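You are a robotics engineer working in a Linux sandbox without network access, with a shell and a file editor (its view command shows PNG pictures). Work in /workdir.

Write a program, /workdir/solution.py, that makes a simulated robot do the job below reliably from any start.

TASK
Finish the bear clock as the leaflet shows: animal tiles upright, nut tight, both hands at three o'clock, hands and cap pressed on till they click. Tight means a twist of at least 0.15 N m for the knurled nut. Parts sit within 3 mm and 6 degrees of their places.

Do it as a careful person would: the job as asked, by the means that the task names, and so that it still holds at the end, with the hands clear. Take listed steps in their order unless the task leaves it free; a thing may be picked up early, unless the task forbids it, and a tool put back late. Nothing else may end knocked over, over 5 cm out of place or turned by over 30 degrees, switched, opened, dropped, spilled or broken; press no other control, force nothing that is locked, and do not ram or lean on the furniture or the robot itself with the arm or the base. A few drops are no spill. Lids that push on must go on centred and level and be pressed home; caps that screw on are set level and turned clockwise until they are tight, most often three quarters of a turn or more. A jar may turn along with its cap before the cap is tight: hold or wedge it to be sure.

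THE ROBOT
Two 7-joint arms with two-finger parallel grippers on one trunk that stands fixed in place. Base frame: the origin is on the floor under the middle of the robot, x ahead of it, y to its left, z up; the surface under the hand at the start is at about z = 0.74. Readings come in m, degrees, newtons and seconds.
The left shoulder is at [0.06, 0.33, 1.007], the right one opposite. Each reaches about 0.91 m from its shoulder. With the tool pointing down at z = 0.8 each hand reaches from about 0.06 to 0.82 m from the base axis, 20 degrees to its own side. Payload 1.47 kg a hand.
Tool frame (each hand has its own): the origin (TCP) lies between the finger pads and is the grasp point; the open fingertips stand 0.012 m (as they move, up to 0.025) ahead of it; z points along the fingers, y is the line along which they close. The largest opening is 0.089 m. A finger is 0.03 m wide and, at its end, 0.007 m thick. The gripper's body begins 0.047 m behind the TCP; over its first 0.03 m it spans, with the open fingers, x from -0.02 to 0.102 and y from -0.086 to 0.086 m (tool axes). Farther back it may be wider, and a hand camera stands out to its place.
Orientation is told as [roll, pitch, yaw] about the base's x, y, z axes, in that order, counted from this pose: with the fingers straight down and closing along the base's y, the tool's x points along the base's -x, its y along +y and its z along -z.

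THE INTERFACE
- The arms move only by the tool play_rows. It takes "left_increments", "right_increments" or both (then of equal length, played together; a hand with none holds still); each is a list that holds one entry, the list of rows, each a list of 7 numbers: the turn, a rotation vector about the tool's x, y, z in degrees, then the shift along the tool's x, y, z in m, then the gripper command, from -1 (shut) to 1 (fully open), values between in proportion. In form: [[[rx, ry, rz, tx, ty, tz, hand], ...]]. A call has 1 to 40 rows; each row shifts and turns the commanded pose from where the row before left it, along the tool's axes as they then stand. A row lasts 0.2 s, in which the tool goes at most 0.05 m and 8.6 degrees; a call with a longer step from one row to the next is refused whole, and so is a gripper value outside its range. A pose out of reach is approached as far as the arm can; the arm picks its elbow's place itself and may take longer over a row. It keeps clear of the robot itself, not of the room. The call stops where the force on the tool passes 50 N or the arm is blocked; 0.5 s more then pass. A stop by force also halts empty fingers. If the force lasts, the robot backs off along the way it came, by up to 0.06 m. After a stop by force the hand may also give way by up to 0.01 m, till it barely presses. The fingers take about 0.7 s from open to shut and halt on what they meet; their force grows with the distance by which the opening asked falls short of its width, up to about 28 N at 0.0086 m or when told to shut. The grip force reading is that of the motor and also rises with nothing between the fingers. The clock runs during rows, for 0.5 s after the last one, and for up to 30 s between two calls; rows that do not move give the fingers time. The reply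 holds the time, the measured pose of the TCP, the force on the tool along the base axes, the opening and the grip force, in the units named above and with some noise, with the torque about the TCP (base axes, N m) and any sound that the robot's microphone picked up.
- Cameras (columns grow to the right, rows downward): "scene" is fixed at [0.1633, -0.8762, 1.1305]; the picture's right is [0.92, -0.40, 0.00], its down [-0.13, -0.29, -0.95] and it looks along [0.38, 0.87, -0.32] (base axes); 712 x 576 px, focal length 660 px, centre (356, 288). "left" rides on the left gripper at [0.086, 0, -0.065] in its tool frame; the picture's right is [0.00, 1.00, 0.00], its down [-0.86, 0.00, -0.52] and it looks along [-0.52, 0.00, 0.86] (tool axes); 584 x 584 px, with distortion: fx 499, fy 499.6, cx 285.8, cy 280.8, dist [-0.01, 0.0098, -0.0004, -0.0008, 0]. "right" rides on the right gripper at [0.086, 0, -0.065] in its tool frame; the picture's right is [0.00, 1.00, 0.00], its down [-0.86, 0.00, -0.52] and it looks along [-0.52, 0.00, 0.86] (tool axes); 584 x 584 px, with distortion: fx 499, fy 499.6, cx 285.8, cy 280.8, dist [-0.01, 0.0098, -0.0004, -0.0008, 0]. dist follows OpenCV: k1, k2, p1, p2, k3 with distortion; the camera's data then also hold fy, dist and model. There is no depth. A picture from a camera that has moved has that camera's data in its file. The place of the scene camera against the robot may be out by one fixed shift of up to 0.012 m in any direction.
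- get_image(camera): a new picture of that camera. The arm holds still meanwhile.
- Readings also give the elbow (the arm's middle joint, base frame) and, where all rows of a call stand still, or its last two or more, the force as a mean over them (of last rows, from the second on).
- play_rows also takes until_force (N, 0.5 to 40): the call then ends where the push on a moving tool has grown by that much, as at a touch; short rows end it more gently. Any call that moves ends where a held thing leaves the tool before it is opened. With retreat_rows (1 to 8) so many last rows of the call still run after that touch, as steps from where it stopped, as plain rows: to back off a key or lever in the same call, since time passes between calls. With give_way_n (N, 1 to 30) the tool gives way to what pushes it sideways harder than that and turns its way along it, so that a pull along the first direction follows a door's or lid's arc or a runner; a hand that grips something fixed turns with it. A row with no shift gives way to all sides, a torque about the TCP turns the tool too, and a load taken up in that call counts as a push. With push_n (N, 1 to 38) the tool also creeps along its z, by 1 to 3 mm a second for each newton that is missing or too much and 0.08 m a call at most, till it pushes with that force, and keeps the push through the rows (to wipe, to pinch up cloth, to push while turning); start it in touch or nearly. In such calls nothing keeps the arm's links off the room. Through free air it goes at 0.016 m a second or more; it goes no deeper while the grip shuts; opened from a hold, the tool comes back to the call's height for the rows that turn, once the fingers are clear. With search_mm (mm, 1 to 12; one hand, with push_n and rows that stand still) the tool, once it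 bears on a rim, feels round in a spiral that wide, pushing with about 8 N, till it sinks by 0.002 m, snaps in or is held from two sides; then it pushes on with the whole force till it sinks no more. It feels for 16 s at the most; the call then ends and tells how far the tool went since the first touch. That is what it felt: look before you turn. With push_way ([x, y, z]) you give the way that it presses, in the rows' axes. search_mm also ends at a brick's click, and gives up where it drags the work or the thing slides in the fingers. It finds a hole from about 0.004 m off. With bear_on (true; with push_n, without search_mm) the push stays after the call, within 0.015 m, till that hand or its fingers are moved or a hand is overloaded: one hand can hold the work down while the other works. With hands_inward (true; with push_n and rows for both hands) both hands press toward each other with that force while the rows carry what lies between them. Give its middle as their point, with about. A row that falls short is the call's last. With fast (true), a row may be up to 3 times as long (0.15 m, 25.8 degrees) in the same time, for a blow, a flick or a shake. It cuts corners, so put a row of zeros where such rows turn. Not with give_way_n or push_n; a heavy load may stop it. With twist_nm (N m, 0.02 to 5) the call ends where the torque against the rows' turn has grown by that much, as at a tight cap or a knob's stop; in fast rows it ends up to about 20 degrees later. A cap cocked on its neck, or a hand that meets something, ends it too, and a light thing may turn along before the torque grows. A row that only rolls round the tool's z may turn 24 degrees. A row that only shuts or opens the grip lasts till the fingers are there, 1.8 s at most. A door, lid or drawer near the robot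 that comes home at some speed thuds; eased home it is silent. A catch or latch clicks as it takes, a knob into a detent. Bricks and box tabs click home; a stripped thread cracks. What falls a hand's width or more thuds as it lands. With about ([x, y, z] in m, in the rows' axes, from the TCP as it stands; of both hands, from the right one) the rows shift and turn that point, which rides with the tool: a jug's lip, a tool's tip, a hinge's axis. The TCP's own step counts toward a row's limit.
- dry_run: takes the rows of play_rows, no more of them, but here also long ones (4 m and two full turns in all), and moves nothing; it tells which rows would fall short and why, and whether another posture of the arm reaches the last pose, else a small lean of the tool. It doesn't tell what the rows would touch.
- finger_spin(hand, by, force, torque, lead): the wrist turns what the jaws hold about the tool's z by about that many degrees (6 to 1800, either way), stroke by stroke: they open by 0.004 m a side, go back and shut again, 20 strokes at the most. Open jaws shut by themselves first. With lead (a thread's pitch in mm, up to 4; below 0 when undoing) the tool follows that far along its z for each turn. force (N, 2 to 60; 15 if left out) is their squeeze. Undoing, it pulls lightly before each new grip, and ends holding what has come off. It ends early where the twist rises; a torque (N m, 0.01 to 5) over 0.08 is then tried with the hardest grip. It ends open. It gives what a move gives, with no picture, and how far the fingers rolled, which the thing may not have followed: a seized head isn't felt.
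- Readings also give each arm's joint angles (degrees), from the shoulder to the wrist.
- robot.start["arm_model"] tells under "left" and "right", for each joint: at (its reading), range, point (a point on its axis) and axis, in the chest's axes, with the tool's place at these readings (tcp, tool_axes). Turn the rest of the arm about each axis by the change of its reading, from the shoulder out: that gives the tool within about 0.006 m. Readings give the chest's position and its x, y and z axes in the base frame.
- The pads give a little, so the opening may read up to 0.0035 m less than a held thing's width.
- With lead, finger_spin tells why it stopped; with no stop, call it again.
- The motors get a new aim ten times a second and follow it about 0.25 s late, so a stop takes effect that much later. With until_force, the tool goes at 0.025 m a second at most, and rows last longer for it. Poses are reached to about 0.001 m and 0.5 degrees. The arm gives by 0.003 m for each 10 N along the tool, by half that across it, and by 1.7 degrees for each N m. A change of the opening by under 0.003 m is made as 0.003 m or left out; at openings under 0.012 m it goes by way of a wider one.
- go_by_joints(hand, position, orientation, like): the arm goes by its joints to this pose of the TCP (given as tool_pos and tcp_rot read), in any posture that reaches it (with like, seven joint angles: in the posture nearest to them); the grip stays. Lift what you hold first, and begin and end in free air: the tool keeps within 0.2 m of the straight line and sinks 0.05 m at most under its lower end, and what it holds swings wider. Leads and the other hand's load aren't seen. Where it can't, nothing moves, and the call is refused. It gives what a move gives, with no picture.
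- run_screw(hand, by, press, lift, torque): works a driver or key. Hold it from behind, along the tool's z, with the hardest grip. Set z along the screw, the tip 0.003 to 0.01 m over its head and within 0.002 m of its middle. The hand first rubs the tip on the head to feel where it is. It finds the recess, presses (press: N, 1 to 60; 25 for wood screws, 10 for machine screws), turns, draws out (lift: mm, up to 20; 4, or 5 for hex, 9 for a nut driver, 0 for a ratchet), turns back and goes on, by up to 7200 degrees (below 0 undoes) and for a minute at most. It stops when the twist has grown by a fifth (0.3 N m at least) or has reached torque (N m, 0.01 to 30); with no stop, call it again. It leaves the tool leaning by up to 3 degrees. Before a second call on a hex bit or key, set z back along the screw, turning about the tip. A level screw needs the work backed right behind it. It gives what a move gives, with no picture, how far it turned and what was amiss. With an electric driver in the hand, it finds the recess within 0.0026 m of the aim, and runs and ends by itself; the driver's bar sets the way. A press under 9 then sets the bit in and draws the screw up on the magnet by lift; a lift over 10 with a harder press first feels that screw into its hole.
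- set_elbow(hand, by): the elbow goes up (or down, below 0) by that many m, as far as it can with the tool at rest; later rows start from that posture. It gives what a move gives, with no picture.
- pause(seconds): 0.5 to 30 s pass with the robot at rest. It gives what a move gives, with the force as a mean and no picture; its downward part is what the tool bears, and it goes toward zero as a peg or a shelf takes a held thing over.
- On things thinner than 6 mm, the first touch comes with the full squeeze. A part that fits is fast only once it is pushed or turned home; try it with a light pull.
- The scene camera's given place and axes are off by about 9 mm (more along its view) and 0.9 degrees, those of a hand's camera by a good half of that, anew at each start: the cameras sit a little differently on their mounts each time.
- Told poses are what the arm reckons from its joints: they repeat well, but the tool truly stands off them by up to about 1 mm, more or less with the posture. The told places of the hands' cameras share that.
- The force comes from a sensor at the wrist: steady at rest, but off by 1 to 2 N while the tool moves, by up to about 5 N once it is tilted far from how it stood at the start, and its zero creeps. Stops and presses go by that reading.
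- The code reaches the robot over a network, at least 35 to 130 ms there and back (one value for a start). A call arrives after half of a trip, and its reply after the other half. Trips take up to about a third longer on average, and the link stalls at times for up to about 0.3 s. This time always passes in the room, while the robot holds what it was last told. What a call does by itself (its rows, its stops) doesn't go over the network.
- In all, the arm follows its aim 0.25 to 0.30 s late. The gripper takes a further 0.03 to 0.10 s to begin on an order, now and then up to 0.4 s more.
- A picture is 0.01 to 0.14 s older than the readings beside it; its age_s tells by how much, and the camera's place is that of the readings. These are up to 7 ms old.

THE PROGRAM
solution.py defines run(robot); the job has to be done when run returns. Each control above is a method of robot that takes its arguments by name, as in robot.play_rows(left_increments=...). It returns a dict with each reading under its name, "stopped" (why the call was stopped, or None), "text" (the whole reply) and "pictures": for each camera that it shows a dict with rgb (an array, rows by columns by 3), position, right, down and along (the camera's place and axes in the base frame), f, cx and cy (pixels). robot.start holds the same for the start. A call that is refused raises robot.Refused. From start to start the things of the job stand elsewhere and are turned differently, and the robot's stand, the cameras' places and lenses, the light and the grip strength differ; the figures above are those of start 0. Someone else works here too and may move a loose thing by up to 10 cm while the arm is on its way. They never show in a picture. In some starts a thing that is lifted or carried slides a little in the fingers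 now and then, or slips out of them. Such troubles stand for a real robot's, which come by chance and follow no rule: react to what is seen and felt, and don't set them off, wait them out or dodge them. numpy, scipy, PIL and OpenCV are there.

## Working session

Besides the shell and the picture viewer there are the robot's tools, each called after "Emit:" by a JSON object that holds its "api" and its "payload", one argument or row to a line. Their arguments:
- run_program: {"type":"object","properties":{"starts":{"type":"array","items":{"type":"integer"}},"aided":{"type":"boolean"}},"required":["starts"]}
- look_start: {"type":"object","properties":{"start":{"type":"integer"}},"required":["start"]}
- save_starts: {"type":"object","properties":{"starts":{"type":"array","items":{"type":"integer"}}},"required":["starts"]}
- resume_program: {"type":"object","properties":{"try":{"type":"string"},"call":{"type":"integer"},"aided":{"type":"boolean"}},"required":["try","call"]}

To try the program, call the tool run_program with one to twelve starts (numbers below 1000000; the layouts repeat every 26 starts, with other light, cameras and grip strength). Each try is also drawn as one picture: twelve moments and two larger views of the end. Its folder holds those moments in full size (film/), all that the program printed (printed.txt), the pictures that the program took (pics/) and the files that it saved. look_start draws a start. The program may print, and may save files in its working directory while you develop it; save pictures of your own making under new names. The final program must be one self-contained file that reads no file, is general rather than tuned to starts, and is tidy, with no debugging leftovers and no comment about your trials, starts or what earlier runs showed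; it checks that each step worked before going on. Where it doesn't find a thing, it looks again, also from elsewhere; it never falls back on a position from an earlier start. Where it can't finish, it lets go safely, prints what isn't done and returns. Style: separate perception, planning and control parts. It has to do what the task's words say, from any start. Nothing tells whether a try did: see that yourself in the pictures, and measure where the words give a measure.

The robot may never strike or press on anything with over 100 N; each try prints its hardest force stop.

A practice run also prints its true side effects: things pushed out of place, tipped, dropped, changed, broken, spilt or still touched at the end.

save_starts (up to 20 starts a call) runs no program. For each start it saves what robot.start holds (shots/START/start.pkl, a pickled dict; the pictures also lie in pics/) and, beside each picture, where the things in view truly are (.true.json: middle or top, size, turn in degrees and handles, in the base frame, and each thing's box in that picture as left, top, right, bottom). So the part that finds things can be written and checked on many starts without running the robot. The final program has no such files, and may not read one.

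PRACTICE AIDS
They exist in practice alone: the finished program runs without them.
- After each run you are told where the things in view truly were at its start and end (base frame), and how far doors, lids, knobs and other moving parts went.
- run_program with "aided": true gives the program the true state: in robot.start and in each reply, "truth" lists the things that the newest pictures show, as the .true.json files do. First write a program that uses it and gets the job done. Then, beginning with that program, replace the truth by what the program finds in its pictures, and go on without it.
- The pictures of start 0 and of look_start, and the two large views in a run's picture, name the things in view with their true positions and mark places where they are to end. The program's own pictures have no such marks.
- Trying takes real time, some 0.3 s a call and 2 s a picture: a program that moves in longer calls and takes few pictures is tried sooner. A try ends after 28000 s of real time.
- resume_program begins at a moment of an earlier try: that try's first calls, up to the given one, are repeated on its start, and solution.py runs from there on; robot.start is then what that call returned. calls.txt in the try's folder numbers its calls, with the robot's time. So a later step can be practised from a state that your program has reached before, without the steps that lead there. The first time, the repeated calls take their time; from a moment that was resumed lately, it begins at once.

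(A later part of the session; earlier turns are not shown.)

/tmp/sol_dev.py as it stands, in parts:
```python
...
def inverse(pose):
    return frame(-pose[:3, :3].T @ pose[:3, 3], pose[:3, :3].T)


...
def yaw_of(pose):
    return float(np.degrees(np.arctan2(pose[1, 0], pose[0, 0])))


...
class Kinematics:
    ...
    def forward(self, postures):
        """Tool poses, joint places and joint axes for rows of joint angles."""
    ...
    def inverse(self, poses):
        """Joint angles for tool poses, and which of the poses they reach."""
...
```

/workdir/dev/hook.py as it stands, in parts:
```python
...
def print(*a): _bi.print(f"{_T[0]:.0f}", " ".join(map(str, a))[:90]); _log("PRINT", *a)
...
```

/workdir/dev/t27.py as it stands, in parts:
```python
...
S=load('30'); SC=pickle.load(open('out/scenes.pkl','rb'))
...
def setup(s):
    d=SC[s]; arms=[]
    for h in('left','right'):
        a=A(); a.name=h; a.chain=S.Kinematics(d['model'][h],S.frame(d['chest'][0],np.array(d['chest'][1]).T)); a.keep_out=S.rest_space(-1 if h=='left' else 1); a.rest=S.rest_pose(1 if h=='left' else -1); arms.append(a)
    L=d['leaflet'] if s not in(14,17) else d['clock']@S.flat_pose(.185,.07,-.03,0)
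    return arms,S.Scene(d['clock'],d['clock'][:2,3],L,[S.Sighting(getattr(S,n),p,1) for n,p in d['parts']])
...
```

```bash
cd /workdir; cat dev/src/40_control.py dev/src/50_task.py
```

```text
# ======================================================================================
# Control: one arm
# ======================================================================================

FINGERS_DOWN = np.diag([-1.0, 1.0, -1.0])        # the tool's axes when roll, pitch and yaw read zero
MOST_ROWS = 40
ARM_GIVE = 0.0007                                # m that the aim runs ahead of the tool for each newton of push


class Link:
    """The robot and its latest readings."""

    def __init__(self, robot):
        self.robot = robot
        self.readings = robot.start
        self.clicked = False                     # whether a click has been heard since this was last cleared

    def call(self, control, **arguments):
        try:
            self.readings = getattr(self.robot, control)(**arguments)
        except self.robot.Refused as refusal:
            raise Trouble(f"{control} was refused: {refusal}") from refusal
        self.clicked |= any(sound in str(self.readings.get("heard")) for sound in ("snap", "click"))
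        return self.readings

    def picture(self, camera):
        return self.robot.get_image(camera=camera)["pictures"][camera]


class Arm:
    """One arm with its gripper and camera. `aim` is the pose that its rows have commanded so far."""

    def __init__(self, link, name):
        self.link, self.name = link, name
        start = link.robot.start
        side = 1 if name == "left" else -1
        chest = frame(start["chest position"], np.transpose(start["chest axes"]))
        self.chain = Kinematics(start["arm_model"][name], chest)
        self.rest, self.keep_out = rest_pose(side), rest_space(-side)
        self.mount = np.eye(4)
        self.aim = self.pose
        self.jaw = self.opening
        self.load = None                         # a sighting, in the tool's frame, of what the fingers hold

    def reading(self, name):
        return np.array(self.link.readings[f"{self.name}_{name}"], float)

    @property
    def pose(self):
        return frame(self.reading("tool_pos"), turn("xyz", self.reading("tcp_rot")) @ FINGERS_DOWN)

    @property
    def opening(self):
        return float(self.reading("width"))

    def look(self):
        return View(self.link.picture(self.name), self.mount, self.pose, self.opening)

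    def play(self, poses, **options):
        """Run through the poses, one per row. Tells why the rows ended early, or None."""
        grip = float(np.clip(2 * self.jaw / FULL_OPENING - 1, -1, 1))
        for first in range(0, len(poses), MOST_ROWS):
            path = [self.aim, *poses[first:first + MOST_ROWS]]
            steps = [inverse(a) @ b for a, b in zip(path, path[1:])]
            rows = [[*np.round(Rotation.from_matrix(step[:3, :3]).as_rotvec(degrees=True), 5).tolist(),
                     *np.round(step[:3, 3], 7).tolist(), grip] for step in steps]
            stopped = self.link.call("play_rows", **{f"{self.name}_increments": [rows]}, **options)["stopped"]
            self.aim = self.pose if stopped else path[-1]
            if stopped and "left the tool" in stopped and self.load:
                raise Trouble("it slipped out of the fingers")
            if stopped:
                return stopped
        return None

    def follow(self, poses):
        """Run through poses in free air."""
        goal = poses[-1]
        stopped = self.play(poses)
        if stopped and "left the tool" in stopped:                       # empty fingers have lifted off something
            stopped = self.play([*paced(self.aim, goal), goal])
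        if stopped:
            raise Trouble(f"the {self.name} arm stopped on its way: {stopped}")
        astray = np.linalg.norm(self.pose[:3, 3] - goal[:3, 3]) > 0.002 or angle_between(self.pose, goal) > 1.2
        self.aim = between(goal, self.pose, 1.0 if astray else 0.2)

    def glide(self, goal):
        """Move a short, straight way through free air, and come to rest."""
        self.follow([*paced(self.aim, goal), goal])

    def rise(self, height):
        self.glide(shifted(self.aim, z=height))

    def lower(self, goal, force, stride=0.002):
        """Go to the goal until something pushes back. Tells how far above the goal the tool has stayed."""
        if self.play(paced(self.aim, goal, stride, 2.0), until_force=force):
            self.aim = shifted(goal, z=self.pose[2, 3] - goal[2, 3])
        return self.pose[2, 3] - goal[2, 3]

    def push(self, force, **search):
        """Push straight down, and then take the push off again."""
        if not self.play([self.aim] * 5, push_n=force, push_way=(-self.aim[2, :3]).tolist(), **search):
            slack = shifted(self.aim, z=self.pose[2, 3] - self.aim[2, 3])
            self.aim = shifted(slack, z=-ARM_GIVE * force)
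            self.play([slack])

    def spin(self, degrees, twist, pitch):
        """Screw on what the fingers hold; they end open. Tells whether it has taken the twist."""
        reply = self.link.call("finger_spin", hand=self.name, by=degrees, force=15, torque=twist, lead=pitch)
        self.aim, self.jaw = self.pose, self.opening
        return "torque" in str(reply["stopped"])

    def set_jaw(self, opening):
        if abs(opening - self.jaw) > MM:
            self.jaw = opening
            self.play([self.aim])

    def swing(self, posture):
        """Go by the joints to a posture."""
        pose = self.chain.forward(np.array([posture]))[0][0]
        angles = Rotation.from_matrix(pose[:3, :3] @ FINGERS_DOWN).as_euler("xyz", degrees=True)
        stopped = self.link.call("go_by_joints", hand=self.name, position=pose[:3, 3].tolist(),
                                 orientation=angles.tolist(), like=np.asarray(posture).tolist())["stopped"]
        self.aim = self.pose if stopped else pose
        if stopped:
            raise Trouble(f"the {self.name} arm stopped on its way: {stopped}")

    def go_to_rest(self):
        """From any posture: bring the elbow upright, away from the walls, and then draw the hand back."""
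        roll = np.clip(self.reading("joint angles")[6], -150, 150)
        for posture in self.chain.inverse(np.array([self.pose, self.rest]))[0]:
            self.swing([*posture[:6], roll])


# ======================================================================================
# Control: the job
# ======================================================================================

TIGHT_TWIST = 0.25                               # N m; the task asks for 0.15
THREAD_PITCH = 1.25                              # mm
ATTEMPTS = 10                                    # grasps for one step
ROUNDS = 3                                       # times through the steps that are left
PRESS_FORCES = (18, 26, 32, 38)

# How far above its seat a part may come to rest before it is screwed or pressed home.
SLACK = {"tile": 0.0025, "rosette": 0.003, "nut": 0.008, "hand": 0.004, "cap": 0.003}


class Job:
    def __init__(self, robot):
        self.link = Link(robot)
        self.arms = [Arm(self.link, name) for name in ("left", "right")]
        self.scene = Scene(flat_pose(0.64, 0, TABLE_Z + CLOCK_HEIGHT, 0))
        self.at_work = None                      # the arm that is away from its place of rest
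        self.last_seen = {}                      # where to look first for each kind of part
        self.awry = []                           # steps whose part has clicked on but is not seen to sit well

    # ---- Getting about ----------------------------------------------------------------

    def travel(self, arm, goal, load=()):
        if self.at_work not in (None, arm):
            self.travel(self.at_work, self.at_work.rest)
        self.at_work = arm
        obstacles = [*self.scene.obstacles(), arm.keep_out]
        route = plan_route(arm.chain, arm.aim, goal, max(arm.opening, arm.jaw), obstacles, load)
        if route is None:
            raise Trouble(f"there is no clear way for the {arm.name} arm")
        for posture in route:
            arm.swing(posture)

    def view_of(self, arm, target, distance, heading=0, tilt=28):
        """A picture of the target, or None where the arm cannot get to a place to look from."""
        pose = plan_viewpoint(arm.chain, [*self.scene.obstacles(), arm.keep_out], target, distance, heading, tilt)
        if pose is None:
            return None
        try:
            arm.set_jaw(FULL_OPENING)
            self.travel(arm, pose)
        except Trouble as trouble:
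            print(f"A view is left out: {trouble}")
            return None
        return arm.look()

    # ---- Finding things ---------------------------------------------------------------

    def calibrate_camera(self, arm):
        """Find the clock and how this arm's camera sits, from views all round. Returns these views."""
        views, shots = [], []
        for distance, heading, tilt in 2 * ((0.42, 0, 28), (0.30, 115, 5), (0.28, 0, 10), (0.30, -115, 5),
                                            (0.36, -50, 20), (0.36, 50, 20), (0.45, 0, 10)):
            view = self.view_of(arm, self.scene.clock[:3, 3], distance, heading, tilt)
            rough = spot_clock(view) if view else None
            clock = None if rough is None else fit_clock(view, rough, [], rough=True)
            if clock is None:
                continue
            views.append(view)
            shots.append((view.told, inverse(view.pose) @ clock))
            self.scene.clock = flat_pose(*clock[:2, 3], TABLE_Z + CLOCK_HEIGHT, yaw_of(clock))
            if len(shots) >= 4:
                mount, clock, error = calibrate(shots)
                if error < 0.0025:                                       # the arm's own errors stay below this
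                    arm.mount, self.scene.clock, self.scene.middle = mount, clock, clock[:2, 3]
                    for view in views:
                        view.pose = view.told @ mount
                    return views
                del shots[0]
        raise Trouble(f"the {arm.name} camera did not find the clock")

    def survey(self, arm):
        """Views over the arm's side of the table."""
        side = np.sign(arm.rest[1, 3])
        spots = self.scene.middle + [(-0.17, 0.16 * side), (0.14, 0.32 * side), (-0.10, 0.38 * side)]
        views = [self.view_of(arm, at_height(spot, TABLE_Z), 0.36) for spot in spots]
        return [view for view in views if view]

    def prepare(self):
        of_clock, of_table = [], []
        for arm in self.arms:
            arm.go_to_rest()
        for arm in self.arms[::-1]:
            of_clock += self.calibrate_camera(arm)
            of_table += self.survey(arm)
        self.scene.leaflet = find_leaflet(of_clock + of_table, self.scene.clock)
        for view in of_table:
            self.scene.note_parts(view)

    def review_clock(self):
        """Look at the whole clock, which may have been moved."""
        for distance, heading in ((0.30, 0), (0.42, 0), (0.36, 60), (0.36, -60)):
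            view = self.view_of(self.at_work, self.scene.clock[:3, 3], distance, heading, 15)
            if view and any(self.scene.note_clock(view, guess) is not None for guess in (None, spot_clock(view))):
                return view
        raise Trouble("the clock cannot be found")

    def search(self, kind):
        """Look for a missing part: first where one was last, then on the clock and over the whole table."""
        scene = self.scene
        last = self.last_seen.get(kind, scene.middle - (0.2, 0))
        near = [(spot, 0.24, heading) for spot in (last, scene.clock[:2, 3]) for heading in (0, 80, -80)]
        sweep = scene.middle + list(product((-0.27, -0.05, 0.2), (-0.42, -0.21, 0, 0.21, 0.45)))
        far = [(spot, 0.34, 0) for spot in sorted(sweep, key=lambda spot: np.linalg.norm(spot - last))]
        for spot, distance, heading in [*near[:3], *far[:4], *near[3:], *far[4:]]:
            if scene.lacking(kind) <= 0:
                return
            arm = self.at_work if abs(spot[1]) < 0.15 else self.arms[int(spot[1] < 0)]
            view = self.view_of(arm, at_height(spot, scene.surface_at(spot)), distance, heading, 15)
            if view:
                scene.note_parts(view)
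                self.inspect(arm, scene.suspect(view, kind, spot))

    def inspect(self, arm, suspect):
        """Tell how a suspected part lies, from close views on three sides."""
        if suspect:
            views = [self.view_of(arm, middle_of(suspect), 0.2, heading, 15) for heading in (-70, 0, 70)]
            self.scene.note_stray([view for view in views if view], suspect)

    # ---- Handling a part --------------------------------------------------------------

    def pick(self, plan):
        """Close the fingers on a loose part, after a last look at it from above."""
        arm, kind, scene = plan.arm, plan.part.kind, self.scene
        self.last_seen[kind] = plan.part.pose[:2, 3]
        opening = jaw_opening(kind, plan.grasp)
        arm.set_jaw(opening)
        self.travel(arm, shifted(plan.part.pose @ plan.grasp, z=HOVER))
        pose = scene.claim(arm.look(), plan.part)
        grasp = pose @ plan.grasp
        scene.tried.append(grasp)
        arm.glide(shifted(grasp, z=0.018))
        if arm.lower(grasp, 5, stride=0.005) > 0.002:
            raise Trouble("the fingers did not get down to it")
        arm.set_jaw(0)
        if not kind.width - 0.0035 < arm.opening < opening - JAW_PLAY + 0.002:
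            raise Trouble(f"the fingers closed to {arm.opening / MM:.0f} mm")
        scene.tried.pop()
        arm.load = Sighting(kind, centred_between_pads(kind, inverse(arm.pose) @ pose, arm.opening), 1.0)

    def carry(self, arm, goal):
        """Bring the held part to a pose."""
        kind, held, _ = arm.load
        goal, load = goal @ inverse(held), load_points(kind, held)
        way = plan_carry(arm.chain, arm.aim, goal, arm.opening, [*self.scene.obstacles(), arm.keep_out], load)
        if way:
            arm.follow(way)
        else:
            arm.rise(0.06)
            self.travel(arm, goal, load)

    def check_load(self, arm):
        """A picture, from which the part's place in the fingers is brought up to date."""
        view = arm.look()
        part = fit_held(view, arm.load.kind, arm.load.pose)
        if part.quality < 0.4:
            raise Trouble("it is not seen in the fingers")
        arm.load = part
        return view

    def let_go(self, arm):
        arm.load = None
        arm.set_jaw(min(arm.opening + JAW_PLAY, FULL_OPENING))
        arm.rise(HOVER)

    def put_down(self, arm, target):
        """Lay the held part on the table."""
        kind = arm.load.kind
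        self.last_seen[kind] = target[:2, 3]
        self.carry(arm, shifted(target, z=0.02))
        with suppress(Trouble):
            self.check_load(arm)
        arm.lower(shifted(target, z=-0.002) @ inverse(arm.load.pose), 3)
        self.let_go(arm)

    def free_hand(self):
        """After a trouble: lay down what is still held, and take the open fingers clear."""
        arm = self.at_work
        if arm.load and arm.opening > 0.005:
            part = arm.pose @ arm.load.pose
            spot = free_spot(self.scene, arm.load.kind, (self.scene.clock[0, 3] - 0.2, part[1, 3]))
            target = frame(spot, part[:3, :3]) if has_fallen_over(part) else flat_pose(*spot, yaw_of(part))
            with suppress(Trouble):
                return self.put_down(arm, resting(arm.load.kind, target, TABLE_Z))
        if arm.load:
            self.last_seen[arm.load.kind] = arm.pose[:2, 3]
        self.let_go(arm)

    # ---- Putting a part in its place --------------------------------------------------

    def sink(self, arm, kind, goal):
        """Lower the held part, feeling its way where it bears on a step of the spindle. Tells whether it is down."""
        arm.lower(shifted(goal, z=-0.001), 4)
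        for _ in range(0 if kind.shape == "tile" else 3):
            if arm.pose[2, 3] - goal[2, 3] > SLACK[kind.shape]:
                arm.push(6, search_mm=2)
        return arm.pose[2, 3] - goal[2, 3] <= SLACK[kind.shape]

    def insert(self, arm, seat):
        """Bring the held part into its seat, which is given in the clock's frame."""
        kind, grasped, _ = arm.load
        if self.scene.is_threaded(kind, arm.pose @ grasped):
            goal = self.scene.clock @ seat @ inverse(grasped)
            arm.glide(shifted(goal, z=arm.pose[2, 3] - goal[2, 3]))
            self.sink(arm, kind, goal)
            return
        entry = (0 if kind.shape == "tile" else SPINDLE_HEIGHT) - seat[2, 3]
        hover = entry + (0.014 if kind.shape == "tile" else 0.009)
        self.carry(arm, shifted(self.scene.clock @ seat, z=hover))
        for offset in ((0, 0), (0, 0), *circle(0.001, 6)):
            view = self.check_load(arm)
            held = arm.load.pose
            slide = inverse(grasped) @ held
            if np.linalg.norm(slide[:3, 3]) > 0.0025 or lean_of(slide) > 6 or kind.blade and abs(yaw_of(slide)) > 15:
                raise Trouble("it has slid in the fingers")
            if self.scene.note_clock(view, blockers=part_boxes(kind, view.tool @ held)) is None:
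                raise Trouble("the clock is not where it was")
            goal = shifted(self.scene.clock @ seat @ inverse(held), *offset)
            arm.glide(shifted(goal, z=entry + 0.003))
            if self.sink(arm, kind, goal):
                return
            arm.rise(goal[2, 3] + hover - arm.aim[2, 3])
        raise Trouble("it does not go into its place")

    def tighten(self, arm, height):
        """Screw the nut down. Between bouts the tool goes back to `height`, where the fingertips are on the knurl."""
        for _ in range(6):
            tight = arm.spin(1800, TIGHT_TWIST, THREAD_PITCH)
            if arm.opening < NUT.width:
                raise Trouble("the fingers have come off it")
            if tight:
                return
            if abs(arm.pose[2, 3] - height) > MM:
                arm.glide(shifted(arm.aim, z=height - arm.pose[2, 3]))
        raise Trouble("it does not get tight")

    def confirm(self, arm, kind, seat, degrees=5):
        """Make sure that a part sits in its seat, looking from elsewhere if the first picture leaves a doubt."""
        self.last_seen[kind] = (self.scene.clock @ seat)[:2, 3]
        if self.scene.is_seated(arm.look(), kind, seat, degrees):
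            return
        for heading in (0, 70):
            view = self.view_of(arm, (self.scene.clock @ seat)[:3, 3], 0.2, heading, 15)
            if view and self.scene.is_seated(view, kind, seat, degrees):
                return
        raise Trouble("it does not sit in its place")

    def press_home(self, arm, kind, seat, tool):
        """Press a hand or the cap on with the fingertips. `tool` is the pose in which the fingers set it on."""
        top = shifted(tool, z=kind.height - GRIP_HEIGHT[kind.shape])
        if gap_between(arm.aim, top) > 0.005:
            self.travel(arm, shifted(top, z=0.03))
        arm.set_jaw(2 * kind.hole + 0.004 if kind.hole else 0.0)         # the spindle stays free between the fingertips
        arm.glide(shifted(top, z=0.014))
        arm.lower(shifted(top, z=-0.004), 3)
        if kind.blade and self.scene.has_turned(arm.look(), kind, seat):
            raise Trouble("it has turned on the spindle")
        for force in PRESS_FORCES:
            arm.push(force)
            if self.link.clicked:
                break
        arm.set_jaw(kind.width + JAW_PLAY)
        arm.glide(shifted(top, z=0.03))
        if not self.link.clicked:
            raise Trouble("it does not click")

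    def seat(self, arm, kind, target):
        """Put the held part in its place and make it fast."""
        seat = inverse(self.scene.clock) @ target
        self.insert(arm, seat)
        tool, home, arm.load = arm.pose, target @ inverse(arm.load.pose), None
        self.last_seen[kind] = target[:2, 3]
        if kind is NUT:
            self.tighten(arm, home[2, 3] + 0.003)
        if kind is CAP:
            arm.push(PRESS_FORCES[0])
        self.let_go(arm)
        if kind.clicks and not self.link.clicked:
            self.confirm(arm, kind, seat, degrees=2.5)                   # once it has clicked it cannot be turned
            self.press_home(arm, kind, seat, tool)
        self.confirm(arm, kind, seat)

    # ---- The leaflet's steps ----------------------------------------------------------

    def carry_out(self, step):
        """Do one step; after a trouble, find the part again and go on from where it lies."""
        self.link.clicked = False
        for _ in range(ATTEMPTS):
            try:
                self.search(step.kind)
                plan, seats = plan_step(self.arms, self.scene, step)
                if plan is None:
                    return
                self.pick(plan)
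                if seats:
                    self.seat(plan.arm, step.kind, plan.target)
                    self.scene.done.append(step)
                    return
                self.put_down(plan.arm, plan.target)
            except Trouble as trouble:
                print(f"{step.kind.name}: {trouble}")
                with suppress(Trouble):
                    self.free_hand()
                self.review_clock()
                if step.kind.clicks and self.link.clicked:               # it is fast and must not be forced
                    self.scene.done.append(step)
                    self.awry.append(step)
                    return

    def check_tiles(self):
        """A last look at the whole clock. A tile that has left its pocket counts as not done."""
        view = self.review_clock()
        for step in [step for step in self.scene.done if step.kind.shape == "tile"]:
            try:
                if not self.scene.shows_face(view, step):
                    self.confirm(self.at_work, step.kind, step.seat)
            except Trouble as trouble:
                print(f"{step.kind.name}: {trouble}")
                self.scene.done = [other for other in self.scene.done if other is not step]

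    def run(self):
        self.prepare()
        for _ in range(ROUNDS):
            for step in self.left_undone():
                spindle_waits = any(earlier.kind.shape != "tile" for earlier in self.left_undone(before=step))
                if step.kind.shape == "tile" or not spindle_waits:
                    self.carry_out(step)
            self.check_tiles()
            if not self.left_undone():
                break
        self.travel(self.at_work, self.at_work.rest)

    def left_undone(self, before=None):
        steps = takewhile(lambda step: step is not before, LEAFLET_STEPS)
        return [step for step in steps if not any(step is other for other in self.scene.done)]


def run(robot):
    job = Job(robot)
    try:
        job.run()
    except Trouble as trouble:
        print("Stopped:", trouble)
        if job.at_work:
            with suppress(Trouble):
                job.free_hand()
    undone = job.awry + job.left_undone()
    print("Not done: " + ", ".join(step.kind.name for step in undone) if undone else "The clock is finished.")
```

```bash
cd /workdir; cat dev/src/10_models.py; cat dev/t44.py dev/t45.py dev/x7.py
```

```text
# ======================================================================================
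# Models: the kit, its surroundings and the gripper
# ======================================================================================

TABLE_Z = 0.740

# The clock's frame lies in the middle of its top face, with x toward 12 o'clock.
CLOCK_HEIGHT = 0.030
CLOCK_RADIUS = 0.134
DIAL_RADIUS = 0.0799
DIAL_HEIGHT = 0.0004
POCKET_RING = 0.105
POCKET_HALF = 0.0153
POCKET_DEPTH = 0.005
SPINDLE_HEIGHT = 0.048
EARS = np.array([[0.108, 0.098], [0.108, -0.098]])
EAR_RADIUS = 0.025
NUMERALS = MM * np.array([                       # centres of the ink of 1 to 12
    (54.81, -31.91), (31.64, -55.28), (-0.10, -64.40), (-32.12, -55.96), (-55.23, -31.67), (-64.16, 0.36),
    (-53.70, 31.97), (-32.06, 55.65), (0.25, 63.96), (31.88, 54.90), (55.00, 32.07), (63.71, -0.35)])

# The leaflet's frame lies under the middle of its lower edge, with x away from the robot.
LEAFLET_HALF_WIDTH = 0.210
LEAFLET_HEIGHT = 0.265
LEAFLET_SLOPE = 0.56                             # how far it leans back per unit of height

# The free part of the table around the clock, up to the walls and the neighbouring kit.
ROOM_AHEAD, ROOM_BEHIND, ROOM_LEFT, ROOM_RIGHT = 0.39, 0.39, 0.62, 0.57


def pocket_centre(hour):
    angle = np.radians(30 * hour)
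    return POCKET_RING * np.array([np.cos(angle), -np.sin(angle)])


@dataclass(frozen=True)
class Kind:
    """A kind of part. Its frame lies in the middle of its foot; x is the picture's up or the hand's tip."""
    name: str
    shape: str
    colour: tuple
    width: float                                 # between the pads
    height: float
    symmetry: float                              # degrees after which it looks the same; 0 if round
    marks: tuple = ()                            # ellipses on a tile: x, y, half axes (mm), turn, colour
    hole: float = 0.0                            # radius
    blade: float = 0.0                           # from a hand's hub to its tip

    @property
    def flats(self):
        """The first heading at which the pads lie flat on it, and the step to the next; a hand's hub has eight."""
        return {"tile": (0, 90), "rosette": (22.5, 45), "hand": (22.5, 45), "nut": (15, 30), "cap": (0, 15)}[self.shape]

    @property
    def clicks(self):
        return self.shape in ("hand", "cap")

    @property
    def radius(self):
        return self.width * {"tile": 0.65, "rosette": 0.55}.get(self.shape, 0.52)


def both_sides(x, y, along, across, angle, colour):
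    return (x, y, along, across, angle, colour), (x, -y, along, across, -angle, colour)


WHITE, BLACK, RED, ORANGE, CREAM = (225, 222, 220), (48, 44, 52), (215, 45, 65), (215, 140, 45), (205, 195, 175)
MARK_HEIGHT = 0.0146
FLOWER = (*both_sides(4.2, 4.2, 4.3, 3.35, 45, WHITE), *both_sides(-4.2, 4.2, 4.3, 3.35, -45, WHITE),
          (0, 0, 2.4, 2.4, 0, ORANGE))
HEN_FACE = (*both_sides(8.4, 4.0, 3.7, 2.6, 25, RED), (9.2, 0, 4.1, 2.5, 0, RED),
            *both_sides(-1.0, 5.5, 1.65, 1.45, 0, BLACK), *both_sides(-8.0, 1.2, 2.2, 1.25, 0, RED),
            *both_sides(-6.0, 10.0, 3.9, 2.6, -25, CREAM), (-3.5, 0, 2.4, 2.9, 0, ORANGE))
COW_FACE = (*both_sides(7.0, 10.0, 4.3, 3.2, 43, BLACK), *both_sides(9.5, 3.4, 2.3, 1.35, 15, CREAM),
            *both_sides(0.5, 4.6, 1.3, 1.1, 0, BLACK), (-6.5, 0, 4.0, 7.3, 0, (220, 195, 195)),
            *both_sides(-6.0, 2.65, 0.7, 0.65, 0, (110, 80, 80)))
PIGLET_FACE = (*both_sides(9.0, 9.0, 3.8, 3.3, 0, (228, 215, 222)), (9.0, 0, 1.65, 2.9, 0, (220, 125, 150)),
               *both_sides(1.0, 6.0, 1.3, 1.15, 0, BLACK), (-4.0, 0, 3.15, 4.3, 0, (205, 115, 140)),
               *both_sides(-4.5, 1.7, 1.0, 0.7, 0, (140, 65, 80)))
PANDA_FACE = (*both_sides(1.0, 8.5, 4.2, 3.15, -55, BLACK), (-2.5, 0, 1.3, 1.85, 0, BLACK),
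              (8.5, 0, 1.5, 1.1, 0, BLACK), *both_sides(8.0, 3.0, 1.1, 1.1, 0, BLACK),
              *both_sides(1.0, 7.6, 0.8, 0.8, 0, WHITE))


def tile_kind(name, colour, marks):
    return Kind(name, "tile", colour, 0.029, 0.014, 90 if marks is FLOWER else 360, marks)


HEN = tile_kind("hen tile", WHITE, HEN_FACE)
COW = tile_kind("cow tile", WHITE, COW_FACE)
PIGLET = tile_kind("piglet tile", (222, 182, 202), PIGLET_FACE)
PANDA = tile_kind("panda tile", WHITE, PANDA_FACE)
PINK = tile_kind("pink flower tile", (222, 125, 162), FLOWER)
YELLOW = tile_kind("yellow flower tile", (212, 180, 65), FLOWER)
BLUE = tile_kind("blue flower tile", (80, 135, 205), FLOWER)
GREEN = tile_kind("green flower tile", (88, 165, 108), FLOWER)
ROSETTE = Kind("rosette", "rosette", (225, 152, 178), 0.040, 0.009, 45, hole=0.0047)
NUT = Kind("knurled nut", "nut", (135, 100, 30), 0.024, 0.012, 30, hole=0.0043)
SHORT_HAND = Kind("short hand", "hand", (45, 65, 135), 0.016, 0.010, 360, hole=0.0032, blade=0.050)
LONG_HAND = Kind("long hand", "hand", (170, 45, 48), 0.016, 0.010, 360, hole=0.0024, blade=0.074)
CAP = Kind("cap", "cap", (200, 165, 45), 0.014, 0.013, 0)
NUT_BOSS = 0.0087                                # radius of the collar under the knurl
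TILES = (HEN, COW, PIGLET, PANDA, PINK, YELLOW, BLUE, GREEN)
FITTINGS = (ROSETTE, LONG_HAND, SHORT_HAND, NUT, CAP)

Step = namedtuple("Step", "kind seat")           # the seat is the part's pose in the clock's frame


def in_pocket(kind, hour):
    return Step(kind, flat_pose(*pocket_centre(hour), -POCKET_DEPTH, 0))


def on_spindle(kind, height, yaw=0):
    return Step(kind, flat_pose(0, 0, height, yaw))


LEAFLET_STEPS = (
    on_spindle(ROSETTE, 0.0), on_spindle(NUT, 0.009),
    in_pocket(PANDA, 9), in_pocket(COW, 3), in_pocket(HEN, 12), in_pocket(PIGLET, 6),
    in_pocket(PINK, 1), in_pocket(YELLOW, 2), in_pocket(BLUE, 4), in_pocket(GREEN, 5),
    in_pocket(PINK, 7), in_pocket(YELLOW, 8), in_pocket(BLUE, 10), in_pocket(GREEN, 11),
    on_spindle(SHORT_HAND, 0.022, -90), on_spindle(LONG_HAND, 0.0325), on_spindle(CAP, 0.043))

# Contours are points with tangents that run anticlockwise round the thing, as the eye sees it.
Contour = namedtuple("Contour", "points tangents")


def joined(*contours):
    return Contour(np.concatenate([c.points for c in contours]), np.concatenate([c.tangents for c in contours]))


def selected(contour, keep):
    return Contour(contour.points[keep], contour.tangents[keep])


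def flat_contour(polygon, z, count):
    points, tangents = resample(polygon, count)
    return Contour(at_height(points, z), at_height(tangents, 0))


def prism_contours(polygon, bottom, top, count, eye):
    """The outline of an upright prism, and the near rim of its top."""
    rim = flat_contour(polygon, top, count)
    facing = np.cross(rim.tangents, eye - rim.points)[:, 2] < 0
    return Contour(at_height(rim.points[:, :2], np.where(facing, bottom, top)), rim.tangents), selected(rim, facing)


def convex_outline(cloud, count, eye):
    rays = unit(cloud - eye)
    along = unit(rays.mean(0))
    across = unit(np.cross(along, (0.31, 0.83, 0.46)))
    picture = np.stack([rays @ across, rays @ np.cross(across, along)], 1) / (rays @ along)[:, None]
    return Contour(*resample(cloud[cv2.convexHull(picture.astype(np.float32), returnPoints=False)[:, 0]], count))


def tile_cloud(half=0.0145, corner=0.0048, edge=0.0038, bottom=0.001, top=0.015):
    """Points on a tile's skin: rounded at its upright corners and round its top."""
    around = circle(1, 32) @ turn("z", 360 / 64)[:2, :2]
    rings = [at_height(np.sign(around) * (half - corner) + around * corner, bottom)]
    for angle in np.radians(np.linspace(0, 90, 6)):
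        ring = np.sign(around) * (half - corner) + around * (corner - edge * (1 - np.cos(angle)))
        rings.append(at_height(ring, top - edge * (1 - np.sin(angle))))
    return np.concatenate(rings)


TILE_CLOUD = tile_cloud()
CAP_CLOUD = MM * np.concatenate([at_height(circle(r, 36), z) for r, z in
                                 ((7, 0), *((r, 13.3 - 3.8 * (r / 7) ** 2) for r in (7, 6, 5, 4, 3, 2, 1)))])


def body_of(kind):
    """Outline from above, bottom and top of the rosette, the nut's knurl or a hand's hub."""
    angles = np.linspace(0, 2 * np.pi, 192, endpoint=False)
    if kind is ROSETTE:
        return circle(0.0189 + 0.0029 * np.cos(4 * angles) ** 2, 192), 0.0005, kind.height
    if kind is NUT:
        return circle(0.0113 + 0.0016 * np.cos(6 * angles) ** 2, 192), 0.0032, kind.height
    return circle(kind.width / 2, 192), 0.0, kind.height


def cloud_of(kind):
    """Points on the skin of a part's body."""
    if kind.shape in ("tile", "cap"):
        return CAP_CLOUD if kind is CAP else TILE_CLOUD
    outline, bottom, top = body_of(kind)
    foot = circle(NUT_BOSS, 48) if kind is NUT else outline
    return np.concatenate([at_height(foot, 0), at_height(outline, bottom), at_height(outline, top)])


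def blade_of(kind):
    """Outline from above, bottom and top of a hand's blade."""
    shoulder = kind.blade - 0.014
    outline = np.array([(0.0075, -0.00405), (shoulder, -0.006), (kind.blade, 0), (shoulder, 0.006), (0.0075, 0.00405)])
    return outline, 0.0 if kind is SHORT_HAND else 0.0015, 0.0021


def mark_outline(mark):
    x, y, along, across, angle, _ = mark
    return MM * ((circle(1, 24) * (along, across)) @ turn("z", angle)[:2, :2].T + (x, y))


def covered_by_mark(points, mark):
    x, y, along, across, angle, _ = mark
    local = (points[:, :2] / MM - (x, y)) @ turn("z", angle)[:2, :2]
    return np.hypot(local[:, 0] / (along + 0.5), local[:, 1] / (across + 0.5)) < 1


@lru_cache(None)
def face_contour(marks):
    """The free edges of the larger marks on a tile."""
    marks = [mark for mark in marks if min(mark[2:4]) > 1.0]
    contours = []
    for mark in marks:
        contour = flat_contour(mark_outline(mark), MARK_HEIGHT, int(4 + 2 * (mark[2] + mark[3])))
        for other in marks:
            if other is not mark:
                contour = selected(contour, ~covered_by_mark(contour.points, other))
        contours.append(contour)
    return joined(*contours)


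def unhidden(contour, eye, *drums):
    """The stretches of a contour that no drum (radius, bottom, top) round the z axis hides from the eye."""
    rays = contour.points[:, None] + unit(eye - contour.points)[:, None] * np.arange(MM, 0.025, MM)[:, None]
    return selected(contour, distance_to([cylinder(frame(), *drum) for drum in drums], rays).min(1) > 0)


def fallen_nut_contour(eye):
    knurl, bottom, top = body_of(NUT)
    rims = [flat_contour(knurl, z, 96) for z in (bottom, top)] + [flat_contour(circle(NUT_BOSS, 48), 0, 60)]
    rims += [flat_contour(circle(NUT.hole, 32), z, 24) for z in (0, top)]
    return unhidden(joined(*rims), eye, (0.011, bottom, top), (NUT_BOSS, 0, top))


def part_contours(kind, eye):
    """A part's outline and the edges inside it, for an eye given in the part's frame."""
    if kind.shape in ("tile", "cap"):
        outline = convex_outline(cloud_of(kind), 72, eye)
        return outline, face_contour(kind.marks) if kind.marks else selected(outline, slice(0))
    if kind is NUT and eye[2] - kind.height < 0.2 * np.linalg.norm(eye):
        return convex_outline(cloud_of(kind), 24, eye), fallen_nut_contour(eye)
    outline, rim = prism_contours(*body_of(kind), 48 if kind.blade else 96, eye)
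    hole = flat_contour(circle(kind.hole, 32), kind.height, 24)
    if kind.blade:
        blade, _ = prism_contours(*blade_of(kind), 70, eye)
        root = (outline.points[:, 0] > 0) & (np.abs(outline.points[:, 1]) < 0.005) & (outline.points[:, 2] < MM)
        outline = joined(selected(outline, ~root), unhidden(blade, eye, (kind.width / 2 + MM, 0.002, kind.height)))
    return outline, joined(rim, hole)


def part_boxes(kind, pose, margin=0.0015):
    half = (kind.width / 2 if kind.shape == "tile" else kind.radius) + margin
    boxes = [Box(pose, (-half, -half, 0), (half, half, kind.height + margin), 0.004 if kind.shape == "tile" else half)]
    if kind.blade:
        boxes.append(Box(pose, (0, -0.006 - margin, 0), (kind.blade + margin, 0.006 + margin, 0.002 + margin)))
    return boxes


FOREARM_RADIUS = 0.125                           # with the housings of the elbow and the wrist
FULL_OPENING = 0.089
PAD_HALF_WIDTH = 0.015
FINGER_SECTIONS = (                              # half width, thickness, and from where to where behind the tip
    (0.015, 0.007, 0, 0.042), (0.010, 0.014, 0.008, 0.045), (0.014, 0.045, 0.040, 0.08))
CAMERA_PLACE = np.array([0.086, 0, -0.065])
CAMERA_VIEW = np.array([-0.517, 0, 0.856])


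def fingertip_reach(opening):
    """How far the fingertips stand ahead of the TCP."""
    return float(np.interp(opening, (0, 0.018, 0.029, 0.036, 0.0446, 0.067, 0.089),
                           (0.0245, 0.025, 0.0248, 0.0244, 0.0236, 0.0193, 0.0122)))


def finger_boxes(tool, opening, margin=0.0012):
    tip, inner = fingertip_reach(opening), opening / 2 - margin
    boxes = []
    for half, thick, front, back in FINGER_SECTIONS:
        for near, far in ((inner, inner + thick + 2 * margin), (-inner - thick - 2 * margin, -inner)):
            boxes.append(Box(tool, (-half - margin, near, tip - back), (half + margin, far, tip - front + margin)))
    return boxes


from t27 import *
D=events('runs/050_start45'); e=D['ev'][61]
arms,_=setup(45%26); sc=S.Scene(e['clock'],e['clock'][:2,3],e['leaflet'],[],[]); ch=arms[0].chain
print(sc.clock[:3,3], sc.leaflet[:3,3], 'wall y',sc.middle[1]+S.ROOM_LEFT)
J=np.array([[-22,58,20,74,39,67,-120.]]); T,P,_=ch.forward(J); np.set_printoptions(precision=3); print(T[0][:3,3],T[0][:3,2]); print(P[0])
Q,ok=ch.inverse(T); print(Q); print(ch.forward(Q)[1][0])
for q in (J,Q): print([round(ch.clearance(q,.029,[o])[0],3) for o in sc.obstacles()[:5]])
from t27 import *
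import re
R=[]
for f in sorted(glob.glob('/workdir/runs/0[1-5]*/log.txt')):
    run=os.path.dirname(f); n=int(os.path.basename(run)[:3])
    if n<17: continue
    s=int(run.split('start')[1])%26; arms,sc=setup(s)
    for h in 'lr':
        J=[]; T=[]
        for l in open(f):
            m=re.search(r' ([lr]) (play_r|go_by_) .* J \[([-\d ]+)\]',l)
            if m and m[1]==h and float(l.split()[0])>6: J.append(list(map(float,m[3].split()))); T.append(l.split()[0])
        if not J: continue
        _,P,_=arms[h=='r'].chain.forward(np.array(J))
        fore=P[:,3:4]+(P[:,5:6]-P[:,3:4])*np.linspace(0,1,5)[:,None]
        for name,o in (('walls',sc.walls()[:2]),('leaflet',[sc.leaflet_box()])):
            g=S.distance_to(o,fore).min(1); i=g.argmin(); R.append((name,round(g[i]*1e3),os.path.basename(run),h,T[i],J[i]))
for name in ('walls','leaflet'):
    r=sorted(x for x in R if x[0]==name); print(len(r))
    for x in r[:14]: print(x)
# experiment: let pale tiles fall on edge onto the clock, then let the program recover them
def _drop(self, kind, rng):
    sc = self.scene
    self.search(kind)
    part = [p for p in sc.loose if p.kind is kind][0]
    for _ in range(25):
        a = rng.uniform(0, 2 * np.pi); r = rng.choice([0.045, 0.052, 0.06, 0.07, 0.085])
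        spot = sc.clock[:3, 3] + (r * np.cos(a), r * np.sin(a), 0)
        plans = []
        for heading in np.arange(kind.flats[0], 360, kind.flats[1]):
            grasp = grasp_pose(kind, heading, -14, 0.003, 0)
            tools = [frame(spot) @ grasp_pose(kind, o, 56, 0.016, 0) for o in range(-90, 91, 15)]
            plans.append(plan_transfer(self.arms, sc, part, [t @ inverse(grasp) for t in tools], grasp[None], 0))
        plan = cheapest(plans)
        if plan and plan.cost < 6: break
    else:
        print(kind.name, "no tip plan"); return
    self.pick(plan); arm = plan.arm
    self.carry(arm, shifted(plan.target, z=0.02)); arm.glide(plan.target @ inverse(arm.load.pose))
    self.last_seen[kind] = plan.target[:2, 3] + rng.uniform(-.03, .03, 2)
    self.let_go(arm)
    _log("DROPPED", kind.name, plan.target[:3, 3] * 1e3, plan.target[:3, 2], plan.cost); print("dropped", kind.name)
    self.review_clock()
_ns2 = Scene.note_stray
def _n2(self, views, s):
    _ns2(self, views, s)
    for r in self.loose[-1:]:
        if r.kind is s.kind: _log("STRAY", r.kind.name, middle_of(r) * 1e3, round(lean_of(r.pose)), round(r.quality, 2)); print("  stray lean", round(lean_of(r.pose)), "q", round(r.quality, 2), "z", round(middle_of(r)[2] * 1e3))
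Scene.note_stray = _n2
def _jr(self):
    self.prepare()
    rng = np.random.default_rng(int(self.scene.clock[0, 3] * 1e7))
    self.carry_out(LEAFLET_STEPS[0])
    for step in LEAFLET_STEPS[1:8]:
        try: _drop(self, step.kind, rng)
        except Trouble as t: print(step.kind.name, t); self.free_hand()
        self.carry_out(step); print(step.kind.name, "DONE" if any(s is step for s in self.scene.done) else "FAILED")
    self.travel(self.at_work, self.at_work.rest)
Job.run = _jr

_pc = plan_clearing
def plan_clearing(*a):
    r = _pc(*a); print("  clearing", bool(r)); return r
```

```bash
cd /workdir/dev; cat t27.py | head -40; cat > t49.py <<'EOF'
from t27 import *
np.set_printoptions(precision=3,suppress=True)
for run,s,Js in (('050_start45',45,[[-22,58,20,74,39,67,-120]]),('051_start3',3,[[-38,56,38,93,43,48,-122],[-36,57,35,91,50,51,-128],[-29,60,30,76,32,64,-119],[-30,70,29,68,42,74,-127]])):
    arms,sc=setup(s%26); ch=arms[0].chain
    print(run,'clock',sc.clock[:3,3],'leaflet',sc.leaflet[:3,3],S.yaw_of(sc.leaflet),'wall',sc.middle[1]+S.ROOM_LEFT)
    for J in Js:
        T,P,_=ch.forward(np.array([J],float)); print(J,'tcp',T[0][:3,3],'z',T[0][:3,2],'x',T[0][:3,0]); print('   elbow',P[0][3],'j5',P[0][4],'wrist',P[0][5],'j7',P[0][6])
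        Q,ok=ch.inverse(T); _,P2,_=ch.forward(Q); print('   planned',Q[0].round(),'elbow',P2[0][3],'wrist',P2[0][5])
EOF
OMP_NUM_THREADS=1 python t49.py; grep -n "def walls" -A22 src/20_perception.py; grep -n "def obstacles" -A16 src/20_perception.py; ls ../runs/051_start3
```

```text
from common import *
S=load('30'); SC=pickle.load(open('out/scenes.pkl','rb'))
class A: pass
def setup(s):
    d=SC[s]; arms=[]
    for h in('left','right'):
        a=A(); a.name=h; a.chain=S.Kinematics(d['model'][h],S.frame(d['chest'][0],np.array(d['chest'][1]).T)); a.keep_out=S.rest_space(-1 if h=='left' else 1); a.rest=S.rest_pose(1 if h=='left' else -1); arms.append(a)
    L=d['leaflet'] if s not in(14,17) else d['clock']@S.flat_pose(.185,.07,-.03,0)
    return arms,S.Scene(d['clock'],d['clock'][:2,3],L,[S.Sighting(getattr(S,n),p,1) for n,p in d['parts']])
def routes(plan,sc,z=.02):
    kind=plan.part.kind; ld=S.load_points(kind,S.inverse(plan.grasp)); ob=[*sc.obstacles(plan.part),plan.arm.keep_out]; ch=plan.arm.chain
    a,b=plan.part.pose@plan.grasp,S.shifted(plan.target@plan.grasp,z=z)
    t=''
    if S.plan_route(ch,plan.arm.rest,S.shifted(a,z=S.HOVER),.04,ob) is None: t+='NOAPPROACH '
    if S.plan_carry(ch,a,b,kind.width,ob,ld) is None:
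        t+='joints ' if S.plan_route(ch,S.shifted(a,z=.06),b,kind.width,ob,ld) else 'NOCARRY '
    if S.plan_route(ch,S.shifted(b,z=S.HOVER-z),plan.arm.rest,.089,ob) is None: t+='NOBACK '
    return t
if __name__=='__main__':
  rng=np.random.default_rng(int(sys.argv[1])); from collections import Counter; cnt=Counter()
  for n in range(int(sys.argv[2])):
    s=rng.integers(26); arms,sc=setup(s)
    k=rng.integers(len(sc.loose)); part=sc.loose[k]
    if part.kind.shape in('hand','rosette'): continue
    order=[st.kind for st in S.LEAFLET_STEPS]
    sc.loose=[p for p in sc.loose if order.index(p.kind)>=order.index(part.kind) and p is not part]
    pitch=rng.choice([90,90,180])
    for _ in range(50):
        xy=part.pose[:2,3]+(sc.clock[:2,3]-part.pose[:2,3])*rng.uniform(0,.8)+rng.normal(0,.015,2)
        pose=S.resting(part.kind,S.flat_pose(*xy,0,rng.uniform(0,360))@S.frame(rotation=S.turn('y',pitch)@S.turn('z',part.kind.flats[0])),float(sc.surface_at(xy)))
        if S.distance_to(sc.obstacles()[1:],S.apply(pose,S.cloud_of(part.kind))+(0,0,.001)).min()>0: break
    part=part._replace(pose=pose); sc.loose.append(part)
    t=time.time(); plan=S.plan_righting(arms,sc,part)
    r='NOPLAN' if plan is None else routes(plan,sc) or 'ok'
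    cnt[r,int(pitch)]+=1
    if r not in('ok','joints '): print(s,part.kind.name,pitch,xy-sc.middle,round(np.degrees(np.arctan2(pose[1,2],pose[0,2]))),r,plan and (plan.arm.name,plan.target[:2,3],round(plan.cost,1)),'room %.3f'%S.distance_to(sc.obstacles(part)[1:],pose[None,:3,3])[0],f'{time.time()-t:.1f}s',flush=True)
  print(cnt)
541:    def walls(self):
542-        x, y = self.clock[:2, 3] if self.middle is None else self.middle
543-        return [Box(frame(), (x + ROOM_AHEAD, -2, 0), (2, 2, 2)), Box(frame(), (-2, y + ROOM_LEFT, 0), (2, 2, 2)),
544-                Box(frame(), (-2, -2, 0), (2, y - ROOM_RIGHT, TABLE_Z + 0.08))]
545-
546-    def leaflet_box(self):
547-        """The leaflet or, until it is found, all the space in which it may stand."""
548-        half = LEAFLET_HALF_WIDTH if self.leaflet is not None else 0.31
549-        foot = self.leaflet if self.leaflet is not None else frame((*self.clock[:2, 3] + (0.14, 0), TABLE_Z))
550-        sheet = foot @ frame(rotation=turn("y", np.degrees(np.arctan(LEAFLET_SLOPE))))
551-        return Box(sheet, (-0.003, -half, 0), (0.2, half, LEAFLET_HEIGHT * np.hypot(1, LEAFLET_SLOPE)))
552-
553-    def clock_body(self):
554-        ears = [cylinder(self.clock @ frame((*ear, 0)), EAR_RADIUS, -CLOCK_HEIGHT, 0) for ear in EARS]
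555-        return [cylinder(self.clock, CLOCK_RADIUS, -CLOCK_HEIGHT, 0), *ears]
556-
557-    def on_clock(self, margin=0.0015):
558-        parts = [box for step in self.done for box in part_boxes(step.kind, self.clock @ step.seat, margin)]
559-        return [cylinder(self.clock, 0.003 + margin, 0, SPINDLE_HEIGHT), *parts]
560-
561-    def obstacles(self, apart_from=None):
562-        """All that an arm could run into; the table comes first."""
563-        parts = [box for part in self.loose if part is not apart_from for box in part_boxes(part.kind, part.pose, 0)]
561:    def obstacles(self, apart_from=None):
562-        """All that an arm could run into; the table comes first."""
563-        parts = [box for part in self.loose if part is not apart_from for box in part_boxes(part.kind, part.pose, 0)]
564-        return [Box(frame(), (-2, -2, 0), (2, 2, TABLE_Z)), *self.walls(), self.leaflet_box(),
565-                *self.clock_body(), *self.on_clock(0), *parts]
566-
567-    def surface_at(self, xy):
568-        """The height of the clock's top where it stands, and the table's elsewhere."""
569-        return np.where(distance_to(self.clock_body(), at_height(xy, TABLE_Z + 0.01)) < 0, self.clock[2, 3], TABLE_Z)
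570-
571-    def lacking(self, kind):
572-        """How many parts of a kind are neither in their places nor known to lie about."""
573-        needed = sum(step.kind is kind for step in LEAFLET_STEPS)
574-        return needed - sum(known.kind is kind for known in self.done + self.loose)
575-
576-    def is_threaded(self, kind, pose):
577-        """Whether a part at this pose has the spindle in its hole."""
calls.txt
ev.pkl
film
film.png
log.txt
pics
printed.txt
solution.pyTraceback (most recent call last):
  File "/workdir/dev/t49.py", line 1, in <module>
    from t27 import *
  File "/workdir/dev/t27.py", line 2, in <module>
    S=load('30'); SC=pickle.load(open('out/scenes.pkl','rb'))
                                 ~~~~^^^^^^^^^^^^^^^^^^^^^^^
FileNotFoundError: [Errno 2] No such file or directory: 'out/scenes.pkl'
```

```bash
cd /workdir; OMP_NUM_THREADS=1 PYTHONPATH=dev python dev/t49.py; ls runs/051_start3/film
```

```text
00_0s.png
01_26s.png
02_59s.png
03_96s.png
04_134s.png
05_299s.png
06_375s.png
07_471s.png
08_585s.png
09_762s.png
10_946s.png
11_1158s.pngTraceback (most recent call last):
  File "/workdir/dev/t49.py", line 1, in <module>
    from t27 import *
  File "/workdir/dev/t27.py", line 1, in <module>
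    from common import *
  File "/workdir/dev/common.py", line 3, in <module>
    import numpy as np,cv2
ModuleNotFoundError: No module named 'cv2'
```

View /workdir/runs/051_start3/film.png

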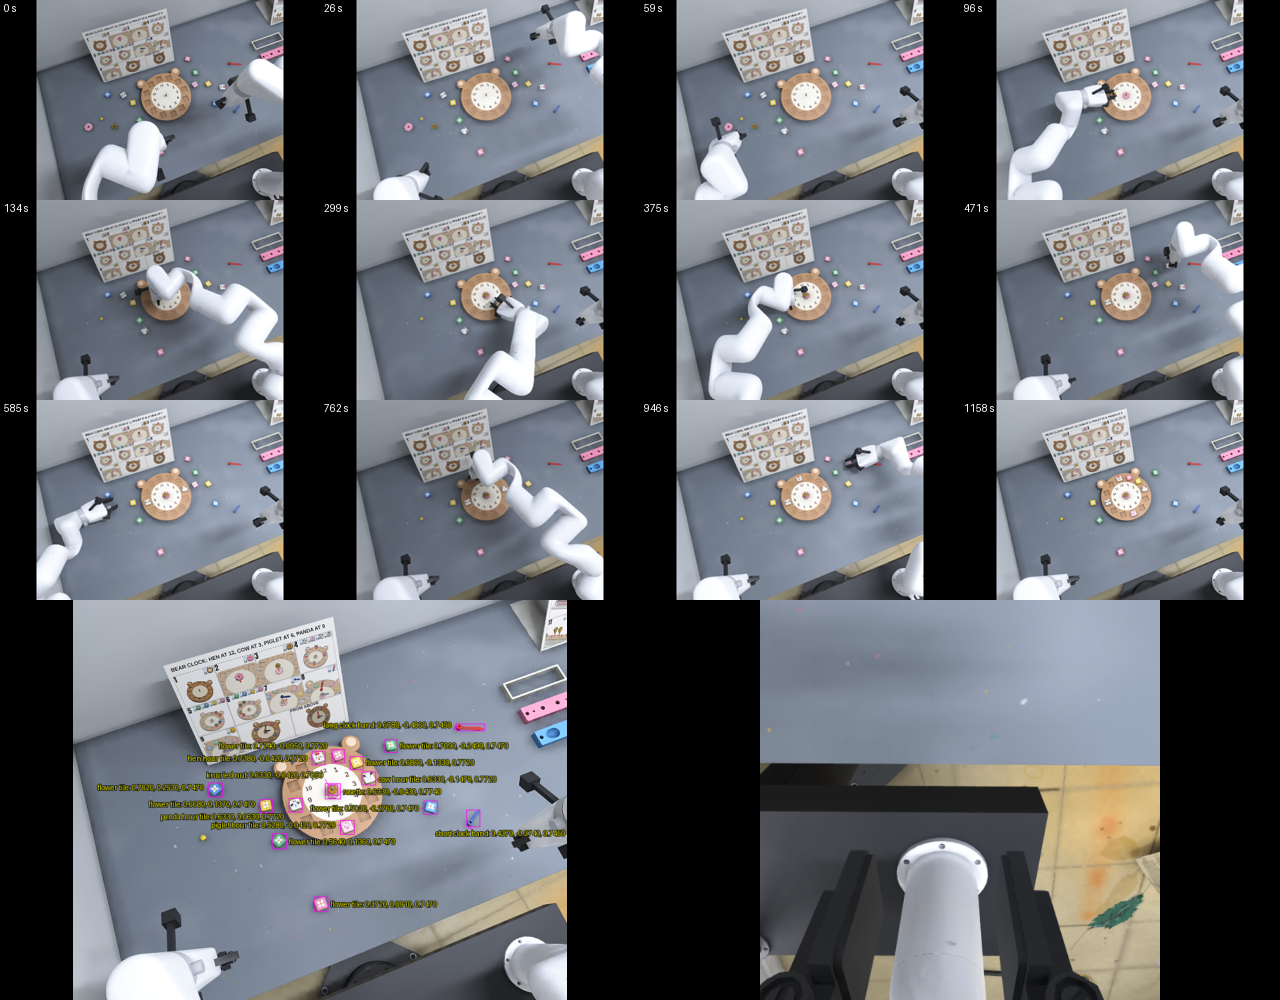

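```bash
cd /workdir; echo $PYTHONPATH; OMP_NUM_THREADS=1 python dev/t49.py
```

```text
050_start45 clock [ 0.673 -0.089  0.77 ] leaflet [ 0.88  -0.077  0.74 ] -3.0000000000000004 wall 0.531
[-22, 58, 20, 74, 39, 67, -120] tcp [0.698 0.254 0.785] z [-0.011 -0.803 -0.596] x [ 0.019 -0.596  0.803]
   elbow [0.321 0.416 1.12 ] j5 [0.636 0.43  0.964] wrist [0.636 0.43  0.964] j7 [0.699 0.375 0.875]
   planned [  -9.   56.    0.   73.   55.   75. -126.] elbow [0.329 0.375 1.125] wrist [0.64  0.426 0.97 ]
051_start3 clock [ 0.611 -0.047  0.77 ] leaflet [0.837 0.019 0.74 ] -2.0 wall 0.573
[-38, 56, 38, 93, 43, 48, -122] tcp [0.685 0.248 0.788] z [ 0.196 -0.854 -0.482] x [ 0.133 -0.464  0.876]
   elbow [0.289 0.469 1.136] j5 [0.58  0.425 0.944] wrist [0.58  0.425 0.944] j7 [0.656 0.376 0.86 ]
   planned [ -10.   49.    0.   90.   72.   67. -133.] elbow [0.311 0.374 1.161] wrist [0.59  0.422 0.954]
[-36, 57, 35, 91, 50, 51, -128] tcp [0.692 0.246 0.788] z [ 0.223 -0.881 -0.418] x [ 0.101 -0.406  0.908]
   elbow [0.295 0.464 1.13 ] j5 [0.584 0.43  0.933] wrist [0.584 0.43  0.933] j7 [0.659 0.378 0.85 ]
   planned [ -10.   51.    0.   89.   76.   69. -136.] elbow [0.316 0.378 1.151] wrist [0.592 0.429 0.941]
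[-29, 60, 30, 76, 32, 64, -119] tcp [0.694 0.254 0.788] z [-0.005 -0.823 -0.568] x [-0.005 -0.568  0.823]
   elbow [0.314 0.441 1.114] j5 [0.629 0.437 0.958] wrist [0.629 0.437 0.958] j7 [0.695 0.377 0.873]
   planned [ -10.   56.    0.   74.   57.   75. -129.] elbow [0.328 0.377 1.127] wrist [0.636 0.43  0.967]
[-30, 70, 29, 68, 42, 74, -127] tcp [0.692 0.252 0.771] z [-0.003 -0.945 -0.328] x [-0.005 -0.328  0.945]
   elbow [0.325 0.454 1.064] j5 [0.632 0.47  0.895] wrist [0.632 0.47  0.895] j7 [0.693 0.393 0.821]
   planned [ -13.   66.    0.   66.   67.   87. -134.] elbow [0.342 0.397 1.076] wrist [0.638 0.468 0.902]
```

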